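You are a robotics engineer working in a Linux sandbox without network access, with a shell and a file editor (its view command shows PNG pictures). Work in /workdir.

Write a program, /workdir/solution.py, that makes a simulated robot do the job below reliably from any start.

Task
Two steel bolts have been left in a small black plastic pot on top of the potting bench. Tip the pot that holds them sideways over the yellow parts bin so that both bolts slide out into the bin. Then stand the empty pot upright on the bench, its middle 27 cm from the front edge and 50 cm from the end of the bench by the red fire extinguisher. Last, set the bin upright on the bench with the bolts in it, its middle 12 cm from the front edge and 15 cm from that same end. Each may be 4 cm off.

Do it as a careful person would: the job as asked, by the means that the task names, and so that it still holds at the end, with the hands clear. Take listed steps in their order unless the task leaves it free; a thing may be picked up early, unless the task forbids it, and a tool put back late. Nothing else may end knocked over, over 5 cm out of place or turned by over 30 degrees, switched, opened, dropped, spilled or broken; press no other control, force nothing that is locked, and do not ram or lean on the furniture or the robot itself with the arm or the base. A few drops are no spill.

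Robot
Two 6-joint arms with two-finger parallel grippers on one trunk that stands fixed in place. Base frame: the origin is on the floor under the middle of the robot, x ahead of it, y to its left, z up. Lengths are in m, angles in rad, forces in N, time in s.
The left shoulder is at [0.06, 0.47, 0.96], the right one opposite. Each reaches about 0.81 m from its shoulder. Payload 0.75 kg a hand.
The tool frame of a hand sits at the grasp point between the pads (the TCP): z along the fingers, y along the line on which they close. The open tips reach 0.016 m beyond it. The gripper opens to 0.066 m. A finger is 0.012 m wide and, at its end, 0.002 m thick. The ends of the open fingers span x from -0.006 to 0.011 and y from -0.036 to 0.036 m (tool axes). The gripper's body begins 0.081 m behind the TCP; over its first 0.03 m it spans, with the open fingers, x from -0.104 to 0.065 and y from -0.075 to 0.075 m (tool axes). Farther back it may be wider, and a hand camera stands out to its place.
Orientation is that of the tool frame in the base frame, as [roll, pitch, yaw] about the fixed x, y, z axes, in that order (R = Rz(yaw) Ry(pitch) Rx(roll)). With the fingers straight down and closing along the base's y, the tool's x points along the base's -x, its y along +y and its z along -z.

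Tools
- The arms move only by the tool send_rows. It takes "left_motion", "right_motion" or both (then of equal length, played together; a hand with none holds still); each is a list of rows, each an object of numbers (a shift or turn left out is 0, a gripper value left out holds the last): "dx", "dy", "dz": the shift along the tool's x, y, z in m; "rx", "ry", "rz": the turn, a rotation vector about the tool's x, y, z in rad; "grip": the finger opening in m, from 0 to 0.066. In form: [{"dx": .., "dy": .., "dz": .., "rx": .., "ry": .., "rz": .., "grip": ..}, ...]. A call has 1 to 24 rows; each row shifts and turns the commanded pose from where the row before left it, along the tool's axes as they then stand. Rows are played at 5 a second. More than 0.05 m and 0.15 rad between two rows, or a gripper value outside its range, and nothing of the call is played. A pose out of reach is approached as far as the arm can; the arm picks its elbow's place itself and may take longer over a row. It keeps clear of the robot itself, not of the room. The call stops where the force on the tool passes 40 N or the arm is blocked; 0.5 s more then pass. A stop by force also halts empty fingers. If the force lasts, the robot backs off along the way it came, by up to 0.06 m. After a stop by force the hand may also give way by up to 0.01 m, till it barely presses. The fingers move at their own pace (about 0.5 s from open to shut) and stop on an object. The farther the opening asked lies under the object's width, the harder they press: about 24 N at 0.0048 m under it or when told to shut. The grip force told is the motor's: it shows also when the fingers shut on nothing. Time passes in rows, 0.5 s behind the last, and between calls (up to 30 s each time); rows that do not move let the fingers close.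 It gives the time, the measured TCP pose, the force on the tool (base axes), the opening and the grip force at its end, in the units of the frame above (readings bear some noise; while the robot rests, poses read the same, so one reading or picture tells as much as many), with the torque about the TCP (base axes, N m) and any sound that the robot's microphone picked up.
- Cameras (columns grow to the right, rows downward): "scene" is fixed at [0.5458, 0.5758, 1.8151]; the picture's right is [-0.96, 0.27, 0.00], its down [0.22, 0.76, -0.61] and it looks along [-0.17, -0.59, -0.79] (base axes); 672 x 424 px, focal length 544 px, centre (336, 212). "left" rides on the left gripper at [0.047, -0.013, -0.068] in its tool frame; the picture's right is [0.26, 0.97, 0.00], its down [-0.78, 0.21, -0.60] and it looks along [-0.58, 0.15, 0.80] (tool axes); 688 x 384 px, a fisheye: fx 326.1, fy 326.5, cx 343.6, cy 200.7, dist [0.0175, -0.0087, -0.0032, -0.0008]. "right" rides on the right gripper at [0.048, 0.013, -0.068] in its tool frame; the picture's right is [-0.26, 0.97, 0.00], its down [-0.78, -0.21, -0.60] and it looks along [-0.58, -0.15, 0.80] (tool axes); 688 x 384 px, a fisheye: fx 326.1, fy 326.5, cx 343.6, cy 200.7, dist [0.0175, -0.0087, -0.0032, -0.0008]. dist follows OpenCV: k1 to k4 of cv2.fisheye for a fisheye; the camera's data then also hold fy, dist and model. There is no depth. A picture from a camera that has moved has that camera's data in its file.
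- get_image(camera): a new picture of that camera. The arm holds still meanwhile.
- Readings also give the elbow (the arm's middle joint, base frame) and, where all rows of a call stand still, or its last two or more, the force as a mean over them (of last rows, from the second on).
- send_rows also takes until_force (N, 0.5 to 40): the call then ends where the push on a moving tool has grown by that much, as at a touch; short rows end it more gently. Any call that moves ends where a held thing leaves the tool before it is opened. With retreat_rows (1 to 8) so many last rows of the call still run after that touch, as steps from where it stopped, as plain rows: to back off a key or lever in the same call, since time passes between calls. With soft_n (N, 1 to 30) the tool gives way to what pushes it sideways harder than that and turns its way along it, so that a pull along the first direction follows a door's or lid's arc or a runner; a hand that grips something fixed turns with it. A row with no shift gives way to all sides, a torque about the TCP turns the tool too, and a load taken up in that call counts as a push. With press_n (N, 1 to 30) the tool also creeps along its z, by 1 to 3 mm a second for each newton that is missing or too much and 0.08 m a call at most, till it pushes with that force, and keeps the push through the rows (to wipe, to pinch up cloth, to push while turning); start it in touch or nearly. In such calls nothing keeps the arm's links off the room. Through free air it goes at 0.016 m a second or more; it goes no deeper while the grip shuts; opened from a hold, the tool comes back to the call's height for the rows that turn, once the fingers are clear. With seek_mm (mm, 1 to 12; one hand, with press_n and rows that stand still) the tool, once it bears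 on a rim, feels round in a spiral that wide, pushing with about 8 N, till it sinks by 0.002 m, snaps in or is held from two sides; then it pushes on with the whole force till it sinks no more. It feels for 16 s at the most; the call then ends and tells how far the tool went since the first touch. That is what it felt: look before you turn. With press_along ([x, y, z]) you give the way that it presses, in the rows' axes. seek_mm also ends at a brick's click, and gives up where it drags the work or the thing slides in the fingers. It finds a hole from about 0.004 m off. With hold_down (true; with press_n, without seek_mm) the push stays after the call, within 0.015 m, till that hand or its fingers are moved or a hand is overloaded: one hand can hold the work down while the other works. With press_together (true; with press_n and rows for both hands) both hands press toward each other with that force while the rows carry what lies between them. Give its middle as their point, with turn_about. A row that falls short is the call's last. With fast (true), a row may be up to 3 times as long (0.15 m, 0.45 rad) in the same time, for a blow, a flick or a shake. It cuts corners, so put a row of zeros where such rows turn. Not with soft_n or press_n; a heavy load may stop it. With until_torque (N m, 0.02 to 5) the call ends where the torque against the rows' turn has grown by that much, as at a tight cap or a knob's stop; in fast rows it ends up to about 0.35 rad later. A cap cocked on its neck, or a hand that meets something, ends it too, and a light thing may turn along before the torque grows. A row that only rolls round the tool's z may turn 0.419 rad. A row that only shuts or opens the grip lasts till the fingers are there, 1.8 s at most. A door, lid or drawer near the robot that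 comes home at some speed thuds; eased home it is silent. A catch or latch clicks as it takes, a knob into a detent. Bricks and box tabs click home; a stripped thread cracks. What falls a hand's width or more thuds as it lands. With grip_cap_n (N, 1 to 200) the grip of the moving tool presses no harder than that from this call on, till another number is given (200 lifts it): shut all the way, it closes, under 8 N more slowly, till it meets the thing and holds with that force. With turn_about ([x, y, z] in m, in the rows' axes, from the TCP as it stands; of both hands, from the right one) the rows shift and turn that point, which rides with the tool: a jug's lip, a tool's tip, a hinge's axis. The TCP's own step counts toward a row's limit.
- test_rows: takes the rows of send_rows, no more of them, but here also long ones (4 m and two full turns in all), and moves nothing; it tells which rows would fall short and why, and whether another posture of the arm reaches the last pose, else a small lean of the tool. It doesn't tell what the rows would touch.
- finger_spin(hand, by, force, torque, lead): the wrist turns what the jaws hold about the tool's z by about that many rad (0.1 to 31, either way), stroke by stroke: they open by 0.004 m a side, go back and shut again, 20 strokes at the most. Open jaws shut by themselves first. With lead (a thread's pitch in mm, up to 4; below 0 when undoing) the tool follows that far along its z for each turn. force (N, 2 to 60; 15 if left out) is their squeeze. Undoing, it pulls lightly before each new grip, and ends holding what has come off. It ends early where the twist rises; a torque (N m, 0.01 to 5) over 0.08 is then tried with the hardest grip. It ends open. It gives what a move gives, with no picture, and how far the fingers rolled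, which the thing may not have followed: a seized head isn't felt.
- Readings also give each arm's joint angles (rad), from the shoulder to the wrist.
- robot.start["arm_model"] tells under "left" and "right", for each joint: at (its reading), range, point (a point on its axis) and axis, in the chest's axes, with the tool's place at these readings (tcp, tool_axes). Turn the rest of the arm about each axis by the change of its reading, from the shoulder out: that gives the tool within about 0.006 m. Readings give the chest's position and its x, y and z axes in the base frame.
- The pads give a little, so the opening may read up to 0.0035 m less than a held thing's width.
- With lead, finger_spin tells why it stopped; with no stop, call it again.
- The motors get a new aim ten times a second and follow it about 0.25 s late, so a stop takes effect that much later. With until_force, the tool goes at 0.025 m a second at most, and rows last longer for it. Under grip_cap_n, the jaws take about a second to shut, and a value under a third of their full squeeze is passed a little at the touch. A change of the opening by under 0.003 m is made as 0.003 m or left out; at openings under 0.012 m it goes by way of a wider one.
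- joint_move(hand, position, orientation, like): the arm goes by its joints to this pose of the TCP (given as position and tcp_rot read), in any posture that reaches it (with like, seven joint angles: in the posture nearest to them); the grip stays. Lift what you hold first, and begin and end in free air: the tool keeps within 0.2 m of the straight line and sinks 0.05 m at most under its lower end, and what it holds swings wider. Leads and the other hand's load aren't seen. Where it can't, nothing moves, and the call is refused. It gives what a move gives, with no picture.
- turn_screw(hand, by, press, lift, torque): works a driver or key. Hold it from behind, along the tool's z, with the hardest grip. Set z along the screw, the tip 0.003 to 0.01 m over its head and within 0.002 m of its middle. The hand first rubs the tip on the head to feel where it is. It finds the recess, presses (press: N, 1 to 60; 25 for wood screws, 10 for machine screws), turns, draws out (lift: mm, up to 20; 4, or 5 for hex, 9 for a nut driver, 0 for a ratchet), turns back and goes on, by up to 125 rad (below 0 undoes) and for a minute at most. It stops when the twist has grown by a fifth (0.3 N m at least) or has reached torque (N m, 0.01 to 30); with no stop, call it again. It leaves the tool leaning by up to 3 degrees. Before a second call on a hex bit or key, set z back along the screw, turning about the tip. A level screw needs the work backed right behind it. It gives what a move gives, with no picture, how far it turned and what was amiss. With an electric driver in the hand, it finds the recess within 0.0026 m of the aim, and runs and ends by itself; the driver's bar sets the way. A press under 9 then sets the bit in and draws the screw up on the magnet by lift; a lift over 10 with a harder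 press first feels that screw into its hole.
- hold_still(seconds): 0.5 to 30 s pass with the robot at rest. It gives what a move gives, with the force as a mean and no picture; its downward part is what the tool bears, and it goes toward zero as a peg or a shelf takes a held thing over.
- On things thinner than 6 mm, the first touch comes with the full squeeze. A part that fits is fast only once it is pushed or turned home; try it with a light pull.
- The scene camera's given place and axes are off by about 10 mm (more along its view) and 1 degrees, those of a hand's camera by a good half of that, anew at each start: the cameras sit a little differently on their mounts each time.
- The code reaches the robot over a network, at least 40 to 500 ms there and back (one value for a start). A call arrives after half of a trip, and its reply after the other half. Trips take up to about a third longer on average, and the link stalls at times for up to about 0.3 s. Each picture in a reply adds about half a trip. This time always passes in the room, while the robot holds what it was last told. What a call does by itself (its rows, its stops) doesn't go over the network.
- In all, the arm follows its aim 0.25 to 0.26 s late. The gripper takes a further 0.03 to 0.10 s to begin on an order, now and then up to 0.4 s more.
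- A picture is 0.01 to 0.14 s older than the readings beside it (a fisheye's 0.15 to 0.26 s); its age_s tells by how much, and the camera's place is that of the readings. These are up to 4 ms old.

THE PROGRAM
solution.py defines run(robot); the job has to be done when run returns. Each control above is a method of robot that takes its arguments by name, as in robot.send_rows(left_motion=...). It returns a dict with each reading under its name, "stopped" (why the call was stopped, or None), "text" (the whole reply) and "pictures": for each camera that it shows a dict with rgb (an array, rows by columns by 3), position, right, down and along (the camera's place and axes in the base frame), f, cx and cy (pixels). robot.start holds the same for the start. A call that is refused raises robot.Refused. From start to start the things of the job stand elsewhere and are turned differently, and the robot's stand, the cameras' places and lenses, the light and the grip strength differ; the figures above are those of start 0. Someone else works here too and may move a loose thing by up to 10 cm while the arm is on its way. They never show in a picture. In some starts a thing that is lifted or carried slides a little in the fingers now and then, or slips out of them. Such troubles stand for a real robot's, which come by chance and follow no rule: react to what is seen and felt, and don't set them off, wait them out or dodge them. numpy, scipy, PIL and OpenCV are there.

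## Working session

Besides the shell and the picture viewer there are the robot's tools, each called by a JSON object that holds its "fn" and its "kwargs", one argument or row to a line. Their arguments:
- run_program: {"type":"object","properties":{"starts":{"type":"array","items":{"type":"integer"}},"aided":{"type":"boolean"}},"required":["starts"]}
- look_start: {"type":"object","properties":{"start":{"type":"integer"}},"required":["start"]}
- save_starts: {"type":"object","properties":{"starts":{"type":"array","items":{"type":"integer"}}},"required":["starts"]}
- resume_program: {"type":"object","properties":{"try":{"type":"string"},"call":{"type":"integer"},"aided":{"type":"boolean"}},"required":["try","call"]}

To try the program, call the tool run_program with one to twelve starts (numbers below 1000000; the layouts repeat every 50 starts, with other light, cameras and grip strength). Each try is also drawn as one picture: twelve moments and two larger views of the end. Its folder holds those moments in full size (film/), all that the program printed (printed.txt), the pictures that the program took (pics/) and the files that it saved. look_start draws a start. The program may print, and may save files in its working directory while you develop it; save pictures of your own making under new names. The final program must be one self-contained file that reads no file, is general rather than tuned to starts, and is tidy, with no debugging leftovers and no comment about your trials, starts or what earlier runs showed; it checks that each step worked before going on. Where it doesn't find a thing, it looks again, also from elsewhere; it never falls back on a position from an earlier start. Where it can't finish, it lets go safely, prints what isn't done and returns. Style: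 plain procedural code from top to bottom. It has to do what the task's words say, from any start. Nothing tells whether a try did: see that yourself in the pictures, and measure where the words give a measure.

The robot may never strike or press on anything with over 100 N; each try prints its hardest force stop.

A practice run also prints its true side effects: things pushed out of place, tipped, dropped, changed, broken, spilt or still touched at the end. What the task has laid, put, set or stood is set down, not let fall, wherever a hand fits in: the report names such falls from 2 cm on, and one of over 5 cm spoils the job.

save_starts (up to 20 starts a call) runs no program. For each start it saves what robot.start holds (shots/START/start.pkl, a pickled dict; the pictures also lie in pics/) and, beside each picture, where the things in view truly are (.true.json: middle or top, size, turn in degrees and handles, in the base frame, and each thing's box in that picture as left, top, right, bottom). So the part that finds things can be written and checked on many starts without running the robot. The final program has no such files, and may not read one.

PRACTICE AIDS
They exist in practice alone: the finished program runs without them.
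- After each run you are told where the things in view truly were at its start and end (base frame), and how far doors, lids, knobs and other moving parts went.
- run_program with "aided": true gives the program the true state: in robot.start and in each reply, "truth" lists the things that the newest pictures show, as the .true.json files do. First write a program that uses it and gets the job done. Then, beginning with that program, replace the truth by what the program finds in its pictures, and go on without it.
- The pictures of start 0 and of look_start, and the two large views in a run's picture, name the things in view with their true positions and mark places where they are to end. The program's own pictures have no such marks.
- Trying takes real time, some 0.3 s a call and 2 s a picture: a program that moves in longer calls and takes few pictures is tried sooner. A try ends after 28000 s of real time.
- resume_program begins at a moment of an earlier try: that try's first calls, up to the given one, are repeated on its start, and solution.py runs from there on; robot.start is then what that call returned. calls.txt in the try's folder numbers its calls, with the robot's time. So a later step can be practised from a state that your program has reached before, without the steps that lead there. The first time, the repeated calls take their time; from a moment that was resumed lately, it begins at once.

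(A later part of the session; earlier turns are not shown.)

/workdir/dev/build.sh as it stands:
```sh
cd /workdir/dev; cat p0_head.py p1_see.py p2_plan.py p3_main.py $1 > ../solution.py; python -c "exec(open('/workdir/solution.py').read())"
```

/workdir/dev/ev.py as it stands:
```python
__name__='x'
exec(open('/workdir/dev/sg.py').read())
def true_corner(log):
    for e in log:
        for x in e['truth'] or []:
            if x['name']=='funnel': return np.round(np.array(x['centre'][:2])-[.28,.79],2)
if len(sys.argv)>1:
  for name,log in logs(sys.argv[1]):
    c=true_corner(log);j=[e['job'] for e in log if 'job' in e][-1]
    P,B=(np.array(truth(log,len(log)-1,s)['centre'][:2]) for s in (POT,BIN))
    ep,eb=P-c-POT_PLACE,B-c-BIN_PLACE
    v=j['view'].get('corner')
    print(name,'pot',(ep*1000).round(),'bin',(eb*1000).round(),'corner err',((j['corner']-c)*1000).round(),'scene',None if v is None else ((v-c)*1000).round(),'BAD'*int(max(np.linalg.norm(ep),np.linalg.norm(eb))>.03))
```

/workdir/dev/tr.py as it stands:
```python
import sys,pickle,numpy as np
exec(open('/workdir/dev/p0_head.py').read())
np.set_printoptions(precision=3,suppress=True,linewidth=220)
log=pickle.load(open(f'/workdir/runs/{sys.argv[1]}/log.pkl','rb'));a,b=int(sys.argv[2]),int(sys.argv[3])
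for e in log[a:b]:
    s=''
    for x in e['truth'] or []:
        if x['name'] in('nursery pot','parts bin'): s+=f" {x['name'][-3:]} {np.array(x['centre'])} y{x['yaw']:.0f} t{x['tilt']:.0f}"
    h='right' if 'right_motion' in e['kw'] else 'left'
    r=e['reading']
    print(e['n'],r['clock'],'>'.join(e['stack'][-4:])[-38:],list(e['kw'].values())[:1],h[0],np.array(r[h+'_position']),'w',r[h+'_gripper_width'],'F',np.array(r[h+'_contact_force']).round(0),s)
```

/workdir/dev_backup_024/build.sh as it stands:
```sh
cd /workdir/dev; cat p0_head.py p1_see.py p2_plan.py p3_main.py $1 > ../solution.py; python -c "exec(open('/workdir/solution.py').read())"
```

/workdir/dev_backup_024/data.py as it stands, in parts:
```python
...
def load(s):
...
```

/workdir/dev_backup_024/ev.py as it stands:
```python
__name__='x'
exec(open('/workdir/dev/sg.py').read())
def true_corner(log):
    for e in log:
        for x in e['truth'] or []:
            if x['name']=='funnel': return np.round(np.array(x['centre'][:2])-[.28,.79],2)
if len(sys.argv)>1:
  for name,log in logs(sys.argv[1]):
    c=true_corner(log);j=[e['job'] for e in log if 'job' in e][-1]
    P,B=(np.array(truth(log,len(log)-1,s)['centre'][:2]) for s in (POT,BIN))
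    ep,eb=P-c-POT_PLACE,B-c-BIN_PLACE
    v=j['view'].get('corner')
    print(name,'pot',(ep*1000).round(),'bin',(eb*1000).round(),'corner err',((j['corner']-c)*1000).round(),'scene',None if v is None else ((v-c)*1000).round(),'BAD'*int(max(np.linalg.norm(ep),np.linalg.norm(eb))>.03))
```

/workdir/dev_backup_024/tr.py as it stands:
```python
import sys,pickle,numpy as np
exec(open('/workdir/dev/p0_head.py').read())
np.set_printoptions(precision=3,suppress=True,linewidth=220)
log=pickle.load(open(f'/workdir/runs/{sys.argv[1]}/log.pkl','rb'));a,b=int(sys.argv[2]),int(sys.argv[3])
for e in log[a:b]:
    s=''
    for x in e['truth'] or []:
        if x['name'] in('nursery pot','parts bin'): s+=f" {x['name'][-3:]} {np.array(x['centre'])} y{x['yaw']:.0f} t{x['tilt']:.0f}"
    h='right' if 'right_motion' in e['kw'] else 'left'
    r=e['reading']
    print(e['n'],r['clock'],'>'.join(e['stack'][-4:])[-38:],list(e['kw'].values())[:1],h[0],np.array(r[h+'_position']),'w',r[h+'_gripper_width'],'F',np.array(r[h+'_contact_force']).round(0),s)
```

```bash
cd /workdir/dev; python ev.py '025*'; python - <<'E'
import pickle,numpy as np
np.set_printoptions(precision=3,suppress=True,linewidth=200)
log=pickle.load(open('/workdir/runs/025_start1088/log.pkl','rb'))
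for e in log:
    if 'job' in e and e['name']=='get_image':
        j=e['job']; v=j.get('view',{})
        print(e['n'],e['stack'][-4:-2],e['kw'],'c',j.get('corner'),'pot',j['pot'][:2,3] if 'pot' in j else None,'view c',v.get('corner'),'view pot',v['pot'][:2,3] if 'pot' in v else None)
E
python tr.py 025_start1088 55 90 | cut -c1-200
```

```text
025_start1045 pot [-9. -1.] bin [ 4. -3.] corner err [ 1. -5.] scene [11. -2.] 
025_start1046 pot [-2.  7.] bin [-7. 13.] corner err [-11.  12.] scene [19. -7.] 
025_start1047 pot [13. -1.] bin [3. 1.] corner err [7. 2.] scene [0. 6.] 
025_start1048 pot [0. 7.] bin [ 5. -1.] corner err [-1. -9.] scene [-0. 30.] 
025_start1050 pot [-8. -6.] bin [-10.   4.] corner err [-8.  0.] scene [  2. -17.] 
025_start1051 pot [2. 4.] bin [ 0. -1.] corner err [6. 1.] scene [17. 10.] 
025_start1053 pot [ 5. 12.] bin [ 3. -4.] corner err [2. 3.] scene [4. 5.] 
025_start1056 pot [-12.   0.] bin [ 1. 16.] corner err [ -5. -10.] scene [21. 56.] 
025_start1080 pot [-6. -1.] bin [ 0. -7.] corner err [-2. -9.] scene [-21. -13.] 
025_start1084 pot [ -5. -17.] bin [-10.   2.] corner err [-1. -4.] scene [-11. -16.] 
025_start1088 pot [  6. -24.] bin [-1. -4.] corner err [ -1. -10.] scene [  1. -30.] 
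025_start1093 pot [-2. -2.] bin [3. 1.] corner err [6. 3.] scene [3. 0.] 
1 ['work', 'overview'] {'camera': 'scene'} c None pot None view c None view pot None
3 ['measure_corner', 'look_down'] {'camera': 'right'} c None pot None view c [ 0.321 -0.431] view pot [0.405 0.134]
6 ['take_stock', 'overview'] {'camera': 'scene'} c [ 0.319 -0.41 ] pot None view c [ 0.321 -0.431] view pot [0.405 0.134]
8 ['measure_thing', 'look_down'] {'camera': 'right'} c [ 0.319 -0.41 ] pot None view c [ 0.321 -0.431] view pot [0.405 0.134]
11 ['measure_thing', 'look_down'] {'camera': 'left'} c [ 0.319 -0.41 ] pot None view c [ 0.321 -0.431] view pot [0.405 0.134]
13 ['take_stock', 'overview'] {'camera': 'scene'} c [ 0.319 -0.41 ] pot [0.409 0.152] view c [ 0.321 -0.431] view pot [0.405 0.134]
15 ['take', 'sight'] {'camera': 'left'} c [ 0.319 -0.41 ] pot [0.409 0.152] view c [ 0.321 -0.431] view pot [0.405 0.134]
19 ['take', 'sight'] {'camera': 'left'} c [ 0.319 -0.41 ] pot [0.409 0.152] view c [ 0.321 -0.431] view pot [0.405 0.134]
21 ['take', 'sight'] {'camera': 'left'} c [ 0.319 -0.41 ] pot [0.409 0.152] view c [ 0.321 -0.431] view pot [0.405 0.134]
25 ['move_bin', 'check_bin_stays'] {'camera': 'scene'} c [ 0.319 -0.41 ] pot [0.409 0.152] view c [ 0.321 -0.431] view pot [0.405 0.134]
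38 ['take_stock', 'overview'] {'camera': 'scene'} c [ 0.319 -0.41 ] pot [0.409 0.152] view c [ 0.321 -0.431] view pot [0.405 0.134]
40 ['measure_thing', 'look_down'] {'camera': 'right'} c [ 0.319 -0.41 ] pot [0.409 0.152] view c [ 0.321 -0.431] view pot [0.405 0.134]
42 ['take_stock', 'overview'] {'camera': 'scene'} c [ 0.319 -0.41 ] pot [0.409 0.152] view c [ 0.321 -0.431] view pot [0.405 0.134]
45 ['take', 'sight'] {'camera': 'left'} c [ 0.319 -0.41 ] pot [0.409 0.152] view c [ 0.321 -0.43 ] view pot [0.405 0.134]
48 ['take', 'sight'] {'camera': 'left'} c [ 0.319 -0.41 ] pot [0.399 0.167] view c [ 0.321 -0.43 ] view pot [0.405 0.134]
51 ['take', 'sight'] {'camera': 'left'} c [ 0.319 -0.41 ] pot [0.399 0.165] view c [ 0.321 -0.43 ] view pot [0.405 0.134]
55 ['tip_pot', 'check_hold'] {'camera': 'left'} c [ 0.319 -0.41 ] pot [0.4   0.163] view c [ 0.321 -0.43 ] view pot [0.405 0.134]
56 ['tip_pot', 'check_bin_stays'] {'camera': 'scene'} c [ 0.319 -0.41 ] pot [0.4   0.163] view c [ 0.321 -0.43 ] view pot [0.405 0.134]
58 ['tip_pot', 'check_bin_stays'] {'camera': 'scene'} c [ 0.319 -0.41 ] pot [0.4   0.163] view c [ 0.321 -0.43 ] view pot [0.405 0.134]
61 ['tip_pot', 'check_bin_stays'] {'camera': 'scene'} c [ 0.319 -0.41 ] pot [0.4   0.163] view c [ 0.321 -0.43 ] view pot [0.405 0.134]
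66 ['stand_pot', 'check_hold'] {'camera': 'left'} c [ 0.319 -0.41 ] pot [0.4   0.163] view c [ 0.321 -0.43 ] view pot [0.405 0.134]
78 ['take_stock', 'overview'] {'camera': 'scene'} c [ 0.319 -0.41 ] pot [0.4   0.163] view c [ 0.321 -0.43 ] view pot [0.405 0.134]
80 ['measure_thing', 'look_down'] {'camera': 'left'} c [ 0.319 -0.41 ] pot [0.4   0.163] view c [ 0.322 -0.43 ] view pot [0.598 0.055]
83 ['measure_thing', 'look_down'] {'camera': 'right'} c [ 0.319 -0.41 ] pot [0.598 0.081] view c [ 0.322 -0.43 ] view pot [0.598 0.055]
85 ['take_stock', 'overview'] {'camera': 'scene'} c [ 0.319 -0.41 ] pot [0.598 0.081] view c [ 0.322 -0.43 ] view pot [0.598 0.055]
87 ['take', 'sight'] {'camera': 'right'} c [ 0.319 -0.41 ] pot [0.598 0.081] view c [ 0.321 -0.43 ] view pot [0.598 0.055]
91 ['take', 'sight'] {'camera': 'right'} c [ 0.319 -0.41 ] pot [0.598 0.081] view c [ 0.321 -0.43 ] view pot [0.598 0.055]
93 ['take', 'sight'] {'camera': 'right'} c [ 0.319 -0.41 ] pot [0.598 0.081] view c [ 0.321 -0.43 ] view pot [0.598 0.055]
97 ['move_bin', 'check_bin_stays'] {'camera': 'scene'} c [ 0.319 -0.41 ] pot [0.598 0.081] view c [ 0.321 -0.43 ] view pot [0.598 0.055]
111 ['take_stock', 'overview'] {'camera': 'scene'} c [ 0.319 -0.41 ] pot [0.598 0.081] view c [ 0.321 -0.43 ] view pot [0.598 0.055]
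113 ['measure_thing', 'look_down'] {'camera': 'right'} c [ 0.319 -0.41 ] pot [0.598 0.081] view c [ 0.321 -0.43 ] view pot [0.598 0.055]
115 ['take_stock', 'overview'] {'camera': 'scene'} c [ 0.319 -0.41 ] pot [0.598 0.081] view c [ 0.321 -0.43 ] view pot [0.598 0.055]
55 92.4 tip_pot>check_hold>snap>snap ['left'] l [0.41  0.207 1.074] w 0.0024 F [  1.  -1. -10.]  pot [0.419 0.158 1.025] y14 t3 bin [ 0.439 -0.063  0.917] y21 t0
56 92.4 tip_pot>check_bin_stays>snap>snap ['scene'] l [0.41  0.207 1.074] w 0.0024 F [  1.  -1. -10.]  pot [0.419 0.158 1.025] y15 t3 bin [ 0.439 -0.063  0.917] y21 t0
57 96.4 do_step>move_pot>tip_pot>follow [10] l [0.491 0.007 1.105] w 0.0022 F [-9. 18. -4.]  pot [ 0.528 -0.01   1.051] y-33 t63 bin [ 0.439 -0.063  0.917] y21 t0
58 96.4 tip_pot>check_bin_stays>snap>snap ['scene'] l [0.491 0.007 1.105] w 0.0022 F [-9. 18. -4.]  pot [ 0.529 -0.011  1.052] y-33 t63 bin [ 0.439 -0.063  0.917] y21 t0
59 98.9 do_step>move_pot>tip_pot>follow [6] l [ 0.476 -0.006  1.077] w 0.0022 F [ 3. -3.  5.]  pot [ 0.524 -0.018  1.032] y-46 t77 bin [ 0.439 -0.063  0.917] y21 t0
60 100.0 move_pot>tip_pot>home_in>follow [2] l [ 0.475 -0.007  1.068] w 0.0022 F [ 3. -3.  4.]  pot [ 0.523 -0.018  1.023] y-46 t77 bin [ 0.439 -0.063  0.917] y21 t0
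61 100.0 tip_pot>check_bin_stays>snap>snap ['scene'] l [ 0.475 -0.007  1.068] w 0.0022 F [ 3. -3.  4.]  pot [ 0.523 -0.018  1.022] y-46 t77 bin [ 0.439 -0.063  0.917] y21 t0
62 106.0 do_step>move_pot>tip_pot>follow [24] l [ 0.417 -0.046  1.104] w 0.0022 F [-7. 20.  3.]  pot [ 0.482 -0.033  1.102] y-79 t124 bin [ 0.426 -0.073  0.917] y17 t0
63 107.6 work>do_step>move_pot>tip_pot [1.0] l [ 0.417 -0.046  1.104] w 0.0022 F [-5. 17.  3.]  pot [ 0.482 -0.034  1.103] y-79 t124 bin [ 0.426 -0.073  0.917] y17 t0
64 110.2 do_step>move_pot>tip_pot>follow [10] l [ 0.492 -0.001  1.082] w 0.0022 F [-1. -1. -8.]  pot [ 0.53  -0.016  1.028] y-35 t64 bin [ 0.426 -0.073  0.917] y17 t0
65 113.0 do_step>move_pot>stand_pot>follow [11] l [0.59  0.13  1.056] w 0.0022 F [-7.  4. -9.]  pot [0.598 0.081 1.008] y16 t1 bin [ 0.426 -0.073  0.917] y17 t0
66 113.0 stand_pot>check_hold>snap>snap ['left'] l [0.59  0.13  1.056] w 0.0022 F [-7.  4. -9.]  pot [0.598 0.08  1.008] y16 t1 bin [ 0.426 -0.073  0.917] y17 t0
67 114.4 do_step>move_pot>stand_pot>follow [1] l [0.588 0.13  1.064] w 0.002 F [-11.   9. -10.]  pot [0.596 0.08  1.015] y17 t2 bin [ 0.426 -0.073  0.917] y17 t0
68 115.8 do_step>move_pot>stand_pot>follow [4] l [0.588 0.13  0.993] w 0.002 F [12. -9.  4.]  pot [0.596 0.079 0.945] y17 t2 bin [ 0.426 -0.073  0.917] y17 t0
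69 117.0 move_pot>stand_pot>set_down>follow [3] l [0.587 0.13  0.986] w 0.002 F [11. -8.  4.]  pot [0.596 0.08  0.938] y17 t2 bin [ 0.426 -0.073  0.917] y17 t0
70 118.2 move_pot>stand_pot>set_down>follow [3] l [0.587 0.13  0.981] w 0.002 F [ 9. -8.  4.]  pot [0.596 0.08  0.933] y17 t2 bin [ 0.426 -0.073  0.917] y17 t0
71 119.5 move_pot>stand_pot>set_down>follow [3] l [0.587 0.131 0.977] w 0.002 F [ 6. -6.  5.]  pot [0.596 0.08  0.929] y17 t2 bin [ 0.426 -0.073  0.917] y17 t0
72 120.7 move_pot>stand_pot>set_down>follow [3] l [0.588 0.13  0.974] w 0.002 F [ 9. -8.  7.]  pot [0.597 0.079 0.927] y17 t2 bin [ 0.426 -0.073  0.917] y17 t0
73 121.9 move_pot>stand_pot>set_down>follow [3] l [0.588 0.131 0.974] w 0.002 F [-5.  3. -2.]  pot [0.598 0.079 0.928] y18 t3 bin [ 0.426 -0.073  0.917] y17 t0
74 122.9 set_down>release>set_grip>follow [1] l [0.586 0.132 0.973] w 0.04 F [-10.   6.  -3.]  pot [0.596 0.076 0.927] y20 t0 bin [ 0.426 -0.073  0.917] y17 t0
75 124.5 stand_pot>set_down>release>follow [5] l [0.588 0.131 1.026] w 0.04 F [-5.  4. -9.]  pot [0.596 0.076 0.927] y20 t0 bin [ 0.426 -0.073  0.917] y17 t0
76 130.0 overview>park>travel>follow [24] l [0.324 0.466 1.156] w 0.066 F [12. -2.  9.]  pot [0.596 0.076 0.927] y20 t0 bin [ 0.426 -0.073  0.917] y17 t0
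77 130.8 overview>park>travel>follow [1] l [0.305 0.471 1.158] w 0.066 F [12. -1.  8.]  pot [0.596 0.076 0.927] y20 t0 bin [ 0.426 -0.073  0.917] y17 t0
78 130.8 take_stock>overview>snap>snap ['scene'] l [0.305 0.471 1.158] w 0.066 F [12. -1.  8.]  pot [0.596 0.076 0.927] y20 t0 bin [ 0.426 -0.073  0.917] y17 t0
79 136.1 look_down>call_up>travel>follow [18] l [0.591 0.072 1.084] w 0.066 F [-26.  16. -10.]  pot [0.596 0.076 0.927] y20 t0 bin [ 0.426 -0.073  0.917] y17 t0
80 136.1 measure_thing>look_down>snap>snap ['left'] l [0.591 0.072 1.084] w 0.066 F [-26.  16. -10.]  pot [0.596 0.076 0.927] y20 t0 bin [ 0.426 -0.073  0.917] y17 t0
81 141.0 call_up>park>travel>follow [18] l [0.307 0.469 1.158] w 0.066 F [12. -2.  8.]  pot [0.596 0.076 0.927] y20 t0 bin [ 0.426 -0.073  0.917] y17 t0
82 143.8 look_down>call_up>travel>follow [11] r [ 0.437 -0.12   1.086] w 0.066 F [-18. -12.  -9.]  pot [0.596 0.076 0.927] y20 t0 bin [ 0.426 -0.073  0.917] y17 t0
83 143.8 measure_thing>look_down>snap>snap ['right'] l [0.306 0.471 1.157] w 0.066 F [11. -1.  7.]  pot [0.596 0.076 0.927] y20 t0 bin [ 0.426 -0.073  0.917] y17 t0
84 148.4 overview>park>travel>follow [11] r [ 0.306 -0.469  1.159] w 0.066 F [11.  1.  8.]  pot [0.596 0.076 0.927] y20 t0 bin [ 0.426 -0.073  0.917] y17 t0
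85 148.4 take_stock>overview>snap>snap ['scene'] l [0.305 0.471 1.157] w 0.066 F [ 8. -1.  4.]  pot [0.596 0.076 0.927] y20 t0 bin [ 0.426 -0.073  0.917] y17 t0
86 152.5 take>call_up>travel>follow [12] r [ 0.382 -0.085  1.056] w 0.066 F [-13. -14.  -8.]  pot [0.596 0.076 0.927] y20 t0 bin [ 0.426 -0.073  0.917] y17 t0
87 152.5 take>sight>snap>snap ['right'] l [0.305 0.471 1.157] w 0.066 F [ 7. -1.  4.]  pot [0.596 0.076 0.927] y20 t0 bin [ 0.426 -0.073  0.917] y17 t0
88 154.4 do_step>move_bin>take>follow [3] r [ 0.379 -0.08   1.005] w 0.066 F [12. 11.  6.]  pot [0.596 0.076 0.927] y20 t0 bin [ 0.426 -0.073  0.917] y17 t0
89 155.4 move_bin>take>home_in>follow [2] r [ 0.375 -0.08   1.007] w 0.066 F [-0. -1. -8.]  pot [0.596 0.076 0.927] y20 t0 bin [ 0.426 -0.073  0.917] y17 t0
```

```bash
cd /workdir/dev; cat cl.py; python pd.py '025*'; python cl.py '02[2-5]*' 2>&1 | tail -60
```

```text
__name__='x'
exec(open('/workdir/dev/sg.py').read())
for name,log in logs(sys.argv[1]):
    out=[];last=None
    for e,nx in zip(log,log[1:]):
        st=e['stack']
        if e['name']=='send_rows' and ('tip_pot' in st or ('stand_pot' in st and 'set_down' not in st and 'home_in' not in st) or ('lift' in st and 'move_pot' in st)):
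            x=truth(log,e['n'],POT);b=np.array(truth(log,e['n'],BIN)['centre']);b0=np.array(truth(log,e['n']-1,BIN)['centre'])
            z=e['reading']['left_position'][2];a=nx['aim']['left'][2,3]
            mv=np.linalg.norm(b-b0)
            tag='L' if 'lift' in st else 'h' if 'home_in' in st else 'T' if 'tip_pot' in st else 'S'
            out.append(f"{tag}{(x['foot_top_z'][0]-.955)*1000:.0f}/{(a-z)*1000:.0f}"+(f'(bin {mv*1000:.0f})' if mv>.0015 else ''))
    print(name,*out)
025 1045 a-1 dz -2 lean -2 depth 14 r-44 fwd 12 F  0 w 8.6>7.8 t0>4>3 yaw-5 held d14 rot[ 0. -6.  1.] s0.56
025 1046 a-1 dz  1 lean  2 depth 10 r48 fwd  4 F  5 w 9.0>7.8 t0>2>5 yaw-1 held d9 rot[-1. -3. -1.] s0.52
025 1047 a-1 dz -3 lean -0 depth 11 r8 fwd-45 F  7 w11.2>8.6 t0>3>5 yaw+4 held d12 rot[-1. -5. -2.] s0.50
025 1048 a+1 dz  1 lean  1 depth 10 r47 fwd  3 F  6 w 9.0>8.3 t0>2>0 yaw-2 held d11 rot[ 0. -4.  1.] s0.50
025 1050 a-1 dz -8 lean -3 depth 10 r0 fwd-44 F  6 w12.3>8.6 t0>5>7 yaw+2 held d14 rot[ -1. -11.  -2.] s0.58
025 1051 a+1 dz -2 lean  7 depth  9 r1 fwd 48 F 12 w16.5>8.6 t1>6>11 yaw-10 held d13 rot[-0. -8. -1.] s0.54
025 1053 a+1 dz  3 lean  2 depth 10 r48 fwd  5 F  6 w10.8>8.4 t0>2>2 yaw-1 held d11 rot[ 0. -3.  1.] s0.48
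025 1056 a-1 dz  1 lean  4 depth 11 r45 fwd  3 F  7 w10.0>8.0 t0>1>9 yaw+12 held d10 rot[-1. -3. -3.] s0.46
025 1080 a-1 dz -6 lean  0 depth 11 r46 fwd  5 F  7 w14.5>8.4 t0>5>8 yaw+11 held d13 rot[  0. -10.  -1.] s0.54
025 1084 a-1 dz  6 lean  5 depth 12 r50 fwd  3 F  6 w 9.4>6.4 t0>3>6 yaw+9 held d21 rot[ 0.  4. -1.] s0.35
025 1088 a-1 dz 13 lean -1 depth 12 r45 fwd  5 F  6 w 2.2>2.4 t0>4>3 yaw-14 held d14 rot[-2. -4. -2.] s0.60
025 1093 a-1 dz  2 lean  0 depth 13 r47 fwd  5 F  6 w 9.0>9.0 t0>2>1 yaw-1 held d13 rot[-0. -0. -0.] s0.40
022_start1005 L17/18 L25/19 T52/7 T0/29 h13/27 T64/18 T56/4 S54/2 S32/21 S-43/21
022_start1010 L14/21 L25/20 T49/7 T23/2 h5/1 T58/5(bin 7) T22/34 S44/2 S45/2 S-30/3
022_start1012 L22/17 T15/10 T-5/1 h-15/1 T38/6(bin 7) T-1/26 S19/27 S43/4 S-26/-2
022_start1013 L16/15 T47/2 T-13/20 h-4/22 T44/13(bin 5) T49/0 S48/-2 S25/20 S-44/14
022_start1014 L3/17 T47/8 T12/2 h5/1 T57/7(bin 12) T29/26 S40/5 S34/11 S-41/11
022_start1015 L14/26 L27/26 T27/11 T17/12 h3/13 T67/8(bin 7) T24/14 S17/24 S29/15 S-28/-2
022_start1016 L19/13 T42/4 T22/-2 h10/-2 T56/1(bin 6) T25/22 S45/3 S44/2 S-37/6
022_start1017 L19/17 L27/18 T45/9 T-10/30 h3/29 T47/22(bin 9) T50/5 S31/19 S30/19 S-32/4
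022_start1018 L16/14 T35/1 T20/-6 h5/-6 T49/-1(bin 15) T22/21 S30/-2 S44/-2 S-30/-4
022_start1019 L17/15 T40/6 T7/-0 h-2/-1 T54/4(bin 4) T15/31 S20/19 S21/19 S-49/14
022_start1020 L27/13 T48/6 T16/1 h7/-1 T51/4(bin 15) T33/23 S44/2 S45/2 S-23/-4
022_start1021 L20/15 S42/3 S42/3 S-28/-2 L16/16 T33/8 T-22/33 h-3/35 T69/20(bin 25) T34/8 S23/23 S45/1 S-53/23
023_start1022 L20/16 T51/3 T-6/26 h10/25 T74/15(bin 2) T55/-1 S23/17 S26/15 S-50/15
023_start1023 L9/19 L18/19 T32/8 T19/2 h2/2 T53/6(bin 13) T10/30 S43/1 S39/7 S-26/-3
023_start1024 L7/19 L17/19 T46/4 T27/-3 h4/-3 T58/1(bin 10) T27/22 S33/9 S24/16 S-56/20
023_start1025 L17/20 L26/20 T41/6 T15/-0 h-5/0 T50/4(bin 7) T19/28 S44/2 S41/2 S-56/23
023_start1026 L13/21 L23/21 T40/10 T20/2 h2/2 T54/8(bin 14) T23/27 S20/21 S21/20 S-36/4
023_start1027 L15/18 T39/9 T11/3 h4/3 T59/6(bin 4) T16/32 S36/8 S39/4 S-61/27
023_start1028 L8/24 L21/23 T23/11 T12/11 h-1/12 T60/8(bin 18) T15/19 S8/32 S40/4 S-61/27
023_start1029 L11/17 L20/16 T46/8 T23/1 h8/0 T61/6(bin 7) T22/33 S16/24 S40/2 S-31/-2
023_start1030 L13/17 T29/9 T9/2 h3/1 T52/6(bin 21) T5/34 S46/2 S46/2 S-53/25
023_start1031 L18/24 L30/24 T33/8 T7/1 h-16/1 T39/5(bin 11) T9/33 S46/3 S47/3 S-28/3
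023_start1032 L20/12 T53/-40 T47/6 T-12/23 h-4/29 T32/3(bin 2) T48/4 S29/20 S42/3 S-32/1
023_start1033 L-75/0 L13/14 T41/3 T21/-4 h10/-5 T61/-1(bin 2) T20/24 S50/-2 S46/-2 S-52/19
024_start1034 L12/18 T27/14 T-35/33 h-15/33 T48/20(bin 20) T31/10 S8/29 S10/25 S-63/23
024_start1035 L19/17 T45/7 T0/2 h-8/2 T45/6(bin 6) T20/30 S26/25 S39/15 S-39/18
024_start1036 L-75/0 L-75/0 L16/17 L29/14 T45/2 T-16/27 h-5/25 T45/17(bin 23) T49/-0 S17/15 S41/-2 S-32/-5
024_start1037 L-13/21 L2/20 T41/10 T39/8 h32/3 T82/8(bin 10) T30/22 S25/5 S24/4 S-43/-2
024_start1038 L20/18 L30/17 T28/7 T13/1 h-3/1 T47/6(bin 20) T2/33 S38/12 S45/4 S-41/15
024_start1039 L15/22 L25/22 T38/9 T16/1 h-6/1 T48/5(bin 10) T15/32 S45/1 S45/2 S-54/24
024_start1040 L7/13 T55/1 T-11/21 h2/22 T46/12(bin 4) T57/-1 S26/15 S35/3 S-33/-5
024_start1041 L20/23 L30/22 T39/8 T-22/34 h-7/31 T47/23(bin 4) T44/4 S24/22 S43/2 S-31/-0
024_start1042 L19/18 T31/8 T-15/27 h0/28 T46/18(bin 23) T35/5 S24/26 S30/21 S-44/20
024_start1043 L20/17 T35/6 T-33/32 h-13/33 T48/22(bin 21) T35/6 S13/26 S30/7 S-50/12
024_start1044 L15/21 L24/21 T42/9 T19/2 h0/3 T54/7(bin 8) T29/22 S45/2 S21/23 S-51/19
024_start1045 L17/23 L25/23 T-75/0(bin 3) L-75/0 L6/19 L21/18 T60/-1 T36/-7 h13/-8 T61/-4(bin 19) T38/23 S51/-4 S52/-4 S-34/6
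025_start1045 L20/23 T19/10 T-10/17 T56/8(bin 5) T-9/39 S19/26 S44/3 S-55/24
025_start1046 L15/14 T30/6 T14/0 h6/0 T60/5(bin 5) T11/26 S32/5 S39/2 S-52/15
025_start1047 L17/14 T41/8 T9/1 h3/-0 T55/5(bin 17) T21/29 S41/3 S43/2 S-32/2
025_start1048 L18/21 L28/21 T41/10 T-13/34 h3/33 T68/24(bin 6) T44/6 S22/20 S14/25 S-40/5
025_start1050 L17/20 L27/20 T24/9 T7/3 h-10/2 T42/7(bin 6) T10/23 S26/21 S44/3 S-45/16
025_start1051 L3/16 L13/15 T42/5 T30/2 h16/0 T65/5(bin 11) T19/29 S33/4 S33/4 S-36/-1
025_start1053 L20/13 T50/4 T-12/25 h7/22 T67/15(bin 4) T55/-1 S22/17 S23/17 S-43/7
025_start1056 L3/17 L11/17 T39/3 T38/-4 h19/-4 T67/1(bin 8) T16/25 S3/29 S19/5 S-69/25
025_start1080 L15/16 T28/9 T7/2 h0/2 T52/7(bin 4) T6/31 S46/3 S45/3 S-41/13
025_start1084 L15/18 T40/13 T-15/33 h8/32 T60/26(bin 5) T46/8 S-7/23 S33/2 S-39/-2
025_start1088 L21/19 T12/9 T-2/3 h-11/2 T62/7(bin 16) T-11/32 S5/23 S12/16 S-58/12
025_start1093 L22/15 T39/1 T-29/24 h-17/28 T37/17(bin 9) T41/-1 S13/21 S43/-1 S-54/20
```

```bash
cd /workdir; sh dev/build.sh; wc -l solution.py; awk 'length>120{print FILENAME": "FNR}' solution.py; python -m pyflakes solution.py 2>&1 | head; python -m pycodestyle --max-line-length=120 solution.py 2>&1 | head; grep -n -i -E "truth|debug|pickle|open\(|trial|start [0-9]|run [0-9]" solution.py; python - <<'E'
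import ast,re
src=open('/workdir/solution.py').read(); t=ast.parse(src)
names=[n.name for n in t.body if isinstance(n,(ast.FunctionDef,ast.ClassDef))]+[n.targets[0].id for n in t.body if isinstance(n,ast.Assign)]
print('unused:',[n for n in names if len(re.findall(r'\b'+n+r'\b',src))<2])
E
tail -5 solution.py; md5sum solution.py
```

```text
1143 solution.py
python3.13: No module named pyflakes
python3.13: No module named pycodestyle
469:        def misfit(trial):
470:            errors = edge_misfit(shape, varied(guess, trial * leeway), eye, index, places) / noise
471:            return np.concatenate([np.sign(errors) * np.sqrt(2 * np.log1p(errors ** 2 / 2)), trial])
unused: []
        print("Not done, or not confirmed:", step)
    if TIP not in job["open"] and job["bolts"]["bin"] < 2:
        print(f"Not confirmed: the pot is empty, but only {job['bolts']['bin']} of the 2 bolts can be seen in the bin")
    elif not job["open"]:
        print("Done: both bolts are in the bin, and the pot and the bin stand at their places")
62de7bc7fa5e2e1fb477994877a3c675  solution.py
```

```bash
cd /workdir/dev; sed -i 's/def misfit(trial):/def misfit(amounts):/; s/varied(guess, trial \* leeway)/varied(guess, amounts * leeway)/; s/errors \*\* 2 \/ 2)), trial\])/errors ** 2 \/ 2)), amounts])/' p1_see.py; sh build.sh; cd ..; sed -n 467,474p solution.py; awk 'length>120{print FILENAME": "FNR}' solution.py; md5sum solution.py
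```

```text
            return guess, 0.0

        def misfit(amounts):
            errors = edge_misfit(shape, varied(guess, amounts * leeway), eye, index, places) / noise
            return np.concatenate([np.sign(errors) * np.sqrt(2 * np.log1p(errors ** 2 / 2)), amounts])

        change = least_squares(misfit, change, diff_step=1e-3, max_nfev=20).x
    frame = varied(guess, change * leeway)
d2fafc33427dd2acd766a59ffbbda046  solution.py
```

{"fn": "run_program", "kwargs": {
  "starts": [137,208,319,424,542,615,703,826,931,2011,3047,4029]
}}

```text
start 137: the program ran to its end; ended at 359 s after 173 calls; force stops 0; side effects: none; picture: runs/026_start137/film.png
truly, at the start (base frame, m): nursery pot middle [0.512, 0.235, 0.926], turned 0.0 degrees; parts bin middle [0.51, -0.011, 0.917], turned -140.0 degrees; medium hex bolt middle [0.511, 0.238, 0.893], turned 26.0 degrees; medium hex bolt middle [0.516, 0.243, 0.902], turned -24.0 degrees; potting bench top top [0.68, 0.72, 0.88], turned 0.0 degrees; measuring jug middle [0.49, 0.6, 0.952], turned -90.0 degrees; funnel middle [0.65, 0.44, 0.942], turned 0.0 degrees; clay pot middle [0.48, 0.8, 0.927], turned 0.0 degrees
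truly, at the end (base frame, m): nursery pot middle [0.644, 0.148, 0.927], turned -57.0 degrees; parts bin middle [0.494, -0.21, 0.917], turned -179.0 degrees; medium hex bolt middle [0.475, -0.171, 0.892], turned 70.0 degrees; measuring jug middle [0.49, 0.6, 0.952], turned -90.0 degrees; funnel middle [0.65, 0.44, 0.942], turned 0.0 degrees
Setback: stopped in row 7 (left hand): the held thing left the tool; the commanded pose is now the measured one
Setback: the bin has slipped from the fingers
Done: both bolts are in the bin, and the pot and the bin stand at their places

start 208: the program ran to its end; ended at 189 s after 89 calls; force stops 0; side effects: none; picture: runs/026_start208/film.png
truly, at the start (base frame, m): nursery pot middle [0.493, 0.153, 0.926], turned 0.0 degrees; parts bin middle [0.499, -0.031, 0.917], turned -139.0 degrees; medium hex bolt middle [0.492, 0.156, 0.893], turned 26.0 degrees; medium hex bolt middle [0.497, 0.161, 0.902], turned -24.0 degrees; measuring jug middle [0.44, 0.55, 0.952], turned -90.0 degrees; funnel middle [0.6, 0.39, 0.942], turned 0.0 degrees; clay pot middle [0.43, 0.75, 0.927], turned 0.0 degrees; plant food cap middle [0.72, 0.53, 1.038], turned -90.0 degrees
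truly, at the end (base frame, m): nursery pot middle [0.591, 0.111, 0.927], turned 0.0 degrees; parts bin middle [0.429, -0.241, 0.917], turned -136.0 degrees; medium hex bolt middle [0.375, -0.228, 0.89], turned 163.0 degrees; medium hex bolt middle [0.399, -0.187, 0.89], turned -89.0 degrees; funnel middle [0.6, 0.39, 0.942], turned 0.0 degrees
Done: both bolts are in the bin, and the pot and the bin stand at their places

start 319: the program ran to its end; ended at 306 s after 167 calls; force stops 0; side effects: none; picture: runs/026_start319/film.png
truly, at the start (base frame, m): nursery pot middle [0.412, 0.201, 0.926], turned 0.0 degrees; parts bin middle [0.395, 0.025, 0.917], turned 139.0 degrees; medium hex bolt middle [0.411, 0.204, 0.893], turned 26.0 degrees; medium hex bolt middle [0.416, 0.209, 0.902], turned -24.0 degrees; potting bench top top [0.58, 0.67, 0.88], turned 0.0 degrees; measuring jug middle [0.39, 0.55, 0.952], turned -90.0 degrees; funnel middle [0.55, 0.39, 0.942], turned 0.0 degrees; clay pot middle [0.38, 0.75, 0.927], turned 0.0 degrees; plant food cap middle [0.67, 0.53, 1.038], turned -90.0 degrees; plant food bottle middle [0.67, 0.53, 0.955], turned -90.0 degrees
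truly, at the end (base frame, m): nursery pot middle [0.544, 0.093, 0.927], turned 7.0 degrees; parts bin middle [0.402, -0.25, 0.917], turned 138.0 degrees; medium hex bolt middle [0.373, -0.307, 0.89], turned -60.0 degrees; medium hex bolt middle [0.344, -0.289, 0.892], turned 123.0 degrees
Setback: the bin isn't where it was
Done: both bolts are in the bin, and the pot and the bin stand at their places

start 424: the program ran to its end; ended at 246 s after 130 calls; force stops 0; side effects: none; picture: runs/026_start424/film.png
truly, at the start (base frame, m): nursery pot middle [0.512, 0.239, 0.926], turned 0.0 degrees; parts bin middle [0.532, 0.061, 0.917], turned 89.0 degrees; medium hex bolt middle [0.511, 0.242, 0.893], turned 26.0 degrees; medium hex bolt middle [0.516, 0.247, 0.902], turned -24.0 degrees
truly, at the end (base frame, m): nursery pot middle [0.643, 0.139, 0.927], turned 18.0 degrees; parts bin middle [0.489, -0.201, 0.917], turned 85.0 degrees; medium hex bolt middle [0.428, -0.217, 0.892], turned 34.0 degrees; medium hex bolt middle [0.43, -0.217, 0.899], turned 121.0 degrees; funnel middle [0.65, 0.44, 0.942], turned 0.0 degrees
Setback: the bin isn't where it was
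Setback: stopped in row 6 (left hand): the held thing left the tool; the commanded pose is now the measured one
Done: both bolts are in the bin, and the pot and the bin stand at their places

start 542: the program ran to its end; ended at 173 s after 97 calls; force stops 0; side effects: none; picture: runs/026_start542/film.png
truly, at the start (base frame, m): nursery pot middle [0.422, 0.203, 0.926], turned 0.0 degrees; parts bin middle [0.403, 0.005, 0.917], turned -80.0 degrees; medium hex bolt middle [0.421, 0.206, 0.893], turned 26.0 degrees; medium hex bolt middle [0.426, 0.211, 0.902], turned -24.0 degrees; measuring jug middle [0.44, 0.6, 0.952], turned -90.0 degrees; funnel middle [0.6, 0.44, 0.942], turned 0.0 degrees; clay pot middle [0.43, 0.8, 0.927], turned 0.0 degrees; plant food cap middle [0.72, 0.58, 1.038], turned -90.0 degrees
truly, at the end (base frame, m): nursery pot middle [0.583, 0.149, 0.927], turned 18.0 degrees; parts bin middle [0.439, -0.187, 0.917], turned -81.0 degrees; medium hex bolt middle [0.454, -0.173, 0.89], turned -51.0 degrees; medium hex bolt middle [0.382, -0.164, 0.892], turned -3.0 degrees; funnel middle [0.6, 0.44, 0.942], turned 0.0 degrees
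Done: both bolts are in the bin, and the pot and the bin stand at their places

start 615: the program ran to its end; ended at 167 s after 96 calls; force stops 0; side effects: none; picture: runs/026_start615/film.png
truly, at the start (base frame, m): nursery pot middle [0.512, 0.093, 0.926], turned 0.0 degrees; parts bin middle [0.516, -0.093, 0.917], turned 152.0 degrees; medium hex bolt middle [0.511, 0.096, 0.893], turned 26.0 degrees; medium hex bolt middle [0.516, 0.101, 0.902], turned -24.0 degrees; potting bench top top [0.68, 0.67, 0.88], turned 0.0 degrees; measuring jug middle [0.49, 0.55, 0.952], turned -90.0 degrees; clay pot middle [0.48, 0.75, 0.927], turned 0.0 degrees; funnel middle [0.65, 0.39, 0.942], turned 0.0 degrees
truly, at the end (base frame, m): nursery pot middle [0.641, 0.107, 0.927], turned 0.0 degrees; parts bin middle [0.487, -0.244, 0.917], turned 153.0 degrees; medium hex bolt middle [0.462, -0.268, 0.894], turned -171.0 degrees; medium hex bolt middle [0.469, -0.29, 0.89], turned 77.0 degrees; funnel middle [0.65, 0.39, 0.942], turned 0.0 degrees
Done: both bolts are in the bin, and the pot and the bin stand at their places

start 703: the program ran to its end; ended at 171 s after 87 calls; force stops 0; side effects: none; picture: runs/026_start703/film.png
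truly, at the start (base frame, m): nursery pot middle [0.462, 0.303, 0.926], turned 0.0 degrees; parts bin middle [0.484, 0.119, 0.917], turned 43.0 degrees; medium hex bolt middle [0.461, 0.306, 0.893], turned 26.0 degrees; medium hex bolt middle [0.466, 0.311, 0.902], turned -24.0 degrees
truly, at the end (base frame, m): nursery pot middle [0.6, 0.196, 0.927], turned -37.0 degrees; parts bin middle [0.454, -0.15, 0.917], turned -26.0 degrees; medium hex bolt middle [0.445, -0.134, 0.889], turned 20.0 degrees; medium hex bolt middle [0.427, -0.178, 0.889], turned -50.0 degrees; measuring jug middle [0.44, 0.65, 0.952], turned -90.0 degrees; funnel middle [0.6, 0.49, 0.942], turned 0.0 degrees
Done: both bolts are in the bin, and the pot and the bin stand at their places

start 826: the program ran to its end; ended at 174 s after 97 calls; force stops 0; side effects: none; picture: runs/026_start826/film.png
truly, at the start (base frame, m): nursery pot middle [0.462, 0.163, 0.926], turned 0.0 degrees; parts bin middle [0.461, -0.097, 0.917], turned 114.0 degrees; medium hex bolt middle [0.461, 0.166, 0.893], turned 26.0 degrees; medium hex bolt middle [0.466, 0.171, 0.902], turned -24.0 degrees; potting bench top top [0.63, 0.72, 0.88], turned 0.0 degrees; measuring jug middle [0.44, 0.6, 0.952], turned -90.0 degrees; funnel middle [0.6, 0.44, 0.942], turned 0.0 degrees; clay pot middle [0.43, 0.8, 0.927], turned 0.0 degrees; plant food cap middle [0.72, 0.58, 1.038], turned -90.0 degrees
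truly, at the end (base frame, m): nursery pot middle [0.596, 0.139, 0.927], turned 0.0 degrees; parts bin middle [0.444, -0.203, 0.917], turned 110.0 degrees; medium hex bolt middle [0.41, -0.175, 0.892], turned 17.0 degrees; medium hex bolt middle [0.402, -0.232, 0.889], turned 28.0 degrees; measuring jug middle [0.44, 0.6, 0.952], turned -90.0 degrees; funnel middle [0.6, 0.44, 0.942], turned 0.0 degrees
Done: both bolts are in the bin, and the pot and the bin stand at their places

start 931: the program ran to its end; ended at 230 s after 114 calls; force stops 0; side effects: none; picture: runs/026_start931/film.png
truly, at the start (base frame, m): nursery pot middle [0.462, 0.122, 0.926], turned 0.0 degrees; parts bin middle [0.46, -0.16, 0.917], turned -95.0 degrees; medium hex bolt middle [0.461, 0.125, 0.893], turned 26.0 degrees; medium hex bolt middle [0.466, 0.13, 0.902], turned -24.0 degrees; potting bench top top [0.63, 0.67, 0.88], turned 0.0 degrees; measuring jug middle [0.44, 0.55, 0.952], turned -90.0 degrees; funnel middle [0.6, 0.39, 0.942], turned 0.0 degrees; clay pot middle [0.43, 0.75, 0.927], turned 0.0 degrees; plant food cap middle [0.72, 0.53, 1.038], turned -90.0 degrees
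truly, at the end (base frame, m): nursery pot middle [0.596, 0.098, 0.927], turned 17.0 degrees; parts bin middle [0.445, -0.25, 0.917], turned -97.0 degrees; medium hex bolt middle [0.388, -0.232, 0.89], turned -12.0 degrees; medium hex bolt middle [0.406, -0.253, 0.892], turned 9.0 degrees
Setback: stopped in row 5 (right hand): the held thing left the tool; the commanded pose is now the measured one
Done: both bolts are in the bin, and the pot and the bin stand at their places

start 2011: the program ran to its end; ended at 195 s after 99 calls; force stops 0; side effects: none; picture: runs/026_start2011/film.png
truly, at the start (base frame, m): nursery pot middle [0.412, 0.12, 0.926], turned 0.0 degrees; parts bin middle [0.383, -0.122, 0.917], turned 126.0 degrees; medium hex bolt middle [0.411, 0.123, 0.893], turned 26.0 degrees; medium hex bolt middle [0.416, 0.128, 0.902], turned -24.0 degrees; potting bench top top [0.58, 0.67, 0.88], turned 0.0 degrees; measuring jug middle [0.39, 0.55, 0.952], turned -90.0 degrees; funnel middle [0.55, 0.39, 0.942], turned 0.0 degrees; clay pot middle [0.38, 0.75, 0.927], turned 0.0 degrees; plant food cap middle [0.67, 0.53, 1.038], turned -90.0 degrees; plant food bottle middle [0.67, 0.53, 0.955], turned -90.0 degrees
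truly, at the end (base frame, m): nursery pot middle [0.546, 0.101, 0.927], turned -2.0 degrees; parts bin middle [0.391, -0.25, 0.917], turned 127.0 degrees; medium hex bolt middle [0.348, -0.243, 0.889], turned 11.0 degrees; medium hex bolt middle [0.337, -0.274, 0.889], turned 8.0 degrees; measuring jug middle [0.39, 0.55, 0.952], turned -90.0 degrees; funnel middle [0.55, 0.39, 0.942], turned 0.0 degrees; plant food cap middle [0.67, 0.53, 1.038], turned -90.0 degrees; plant food bottle middle [0.67, 0.53, 0.955], turned -90.0 degrees
Done: both bolts are in the bin, and the pot and the bin stand at their places

start 3047: the program ran to its end; ended at 207 s after 94 calls; force stops 0; side effects: none; picture: runs/026_start3047/film.png
truly, at the start (base frame, m): nursery pot middle [0.401, 0.203, 0.926], turned 0.0 degrees; parts bin middle [0.435, -0.029, 0.917], turned 63.0 degrees; medium hex bolt middle [0.4, 0.206, 0.893], turned 26.0 degrees; medium hex bolt middle [0.405, 0.211, 0.902], turned -24.0 degrees; potting bench top top [0.63, 0.72, 0.88], turned 0.0 degrees; measuring jug middle [0.44, 0.6, 0.952], turned -90.0 degrees; funnel middle [0.6, 0.44, 0.942], turned 0.0 degrees; clay pot middle [0.43, 0.8, 0.927], turned 0.0 degrees; plant food cap middle [0.72, 0.58, 1.038], turned -90.0 degrees
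truly, at the end (base frame, m): nursery pot middle [0.602, 0.158, 0.927], turned 1.0 degrees; parts bin middle [0.448, -0.195, 0.917], turned 64.0 degrees; medium hex bolt middle [0.397, -0.145, 0.889], turned 83.0 degrees; medium hex bolt middle [0.443, -0.152, 0.89], turned -25.0 degrees; funnel middle [0.6, 0.44, 0.942], turned 0.0 degrees
Done: both bolts are in the bin, and the pot and the bin stand at their places

start 4029: the program ran to its end; ended at 165 s after 87 calls; force stops 0; side effects: none; picture: runs/026_start4029/film.png
truly, at the start (base frame, m): nursery pot middle [0.462, 0.237, 0.926], turned 0.0 degrees; parts bin middle [0.493, -0.022, 0.917], turned -39.0 degrees; medium hex bolt middle [0.461, 0.24, 0.893], turned 26.0 degrees; medium hex bolt middle [0.466, 0.245, 0.902], turned -24.0 degrees; measuring jug middle [0.44, 0.6, 0.952], turned -90.0 degrees; funnel middle [0.6, 0.44, 0.942], turned 0.0 degrees; clay pot middle [0.43, 0.8, 0.927], turned 0.0 degrees
truly, at the end (base frame, m): nursery pot middle [0.579, 0.157, 0.927], turned -5.0 degrees; parts bin middle [0.427, -0.186, 0.917], turned -33.0 degrees; medium hex bolt middle [0.386, -0.216, 0.889], turned 92.0 degrees; medium hex bolt middle [0.411, -0.245, 0.89], turned -120.0 degrees
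Done: both bolts are in the bin, and the pot and the bin stand at their places
```

```bash
cd /workdir; ls runs/026_start137; ls runs/026_start137/pics | tail -6; cat > dev/chk.py <<'E'
import numpy as np,sys
# start: corner, pot, bin(x,y,yaw), bolts
def check(rows):
    for s,c,p,b,bolts in rows:
        c=np.array(c);ep=np.linalg.norm(np.array(p)-c-[.27,.5]);eb=np.linalg.norm(np.array(b[:2])-c-[.12,.15])
        a=np.radians(b[2]);R=np.array([[np.cos(a),np.sin(a)],[-np.sin(a),np.cos(a)]])
        ins=[bool((np.abs(R@(np.array(q)-b[:2]))<[.054,.089]).all()) for q in bolts]
        print(s,f'pot {ep*100:.1f} cm, bin {eb*100:.1f} cm, bolts inside {ins}')
E
cd dev; python - <<'E'
from chk import check
check([(137,(.37,-.35),(.644,.148),(.494,-.21,-179),[(.475,-.171)]),
(208,(.32,-.40),(.591,.111),(.429,-.241,-136),[(.375,-.228),(.399,-.187)]),
(319,(.27,-.40),(.544,.093),(.402,-.25,138),[(.373,-.307),(.344,-.289)]),
(424,(.37,-.35),(.643,.139),(.489,-.201,85),[(.428,-.217),(.43,-.217)]),
(542,(.32,-.35),(.583,.149),(.439,-.187,-81),[(.454,-.173),(.382,-.164)]),
(615,(.37,-.40),(.641,.107),(.487,-.244,153),[(.462,-.268),(.469,-.29)]),
(703,(.32,-.30),(.6,.196),(.454,-.15,-26),[(.445,-.134),(.427,-.178)]),
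(826,(.32,-.35),(.596,.139),(.444,-.203,110),[(.41,-.175),(.402,-.232)]),
(931,(.32,-.40),(.596,.098),(.445,-.25,-97),[(.388,-.232),(.406,-.253)]),
(2011,(.27,-.40),(.546,.101),(.391,-.25,127),[(.348,-.243),(.337,-.274)]),
(3047,(.32,-.35),(.602,.158),(.448,-.195,64),[(.397,-.145),(.443,-.152)]),
(4029,(.32,-.35),(.579,.157),(.427,-.186,-33),[(.386,-.216),(.411,-.245)])])
E
```

```text
calls.txt
film
film.png
pics
printed.txt
solution.py
200_scene.json
200_scene.png
202_right.json
202_right.png
204_scene.json
204_scene.png
137 pot 0.4 cm, bin 1.1 cm, bolts inside [True]
208 pot 1.1 cm, bin 1.4 cm, bolts inside [True, True]
319 pot 0.8 cm, bin 1.2 cm, bolts inside [True, True]
424 pot 1.1 cm, bin 0.1 cm, bolts inside [True, True]
542 pot 0.7 cm, bin 1.3 cm, bolts inside [True, True]
615 pot 0.7 cm, bin 0.7 cm, bolts inside [True, True]
703 pot 1.1 cm, bin 1.4 cm, bolts inside [True, True]
826 pot 1.3 cm, bin 0.5 cm, bolts inside [True, True]
931 pot 0.6 cm, bin 0.5 cm, bolts inside [True, True]
2011 pot 0.6 cm, bin 0.1 cm, bolts inside [True, True]
3047 pot 1.4 cm, bin 0.9 cm, bolts inside [True, True]
4029 pot 1.3 cm, bin 1.9 cm, bolts inside [True, True]
```

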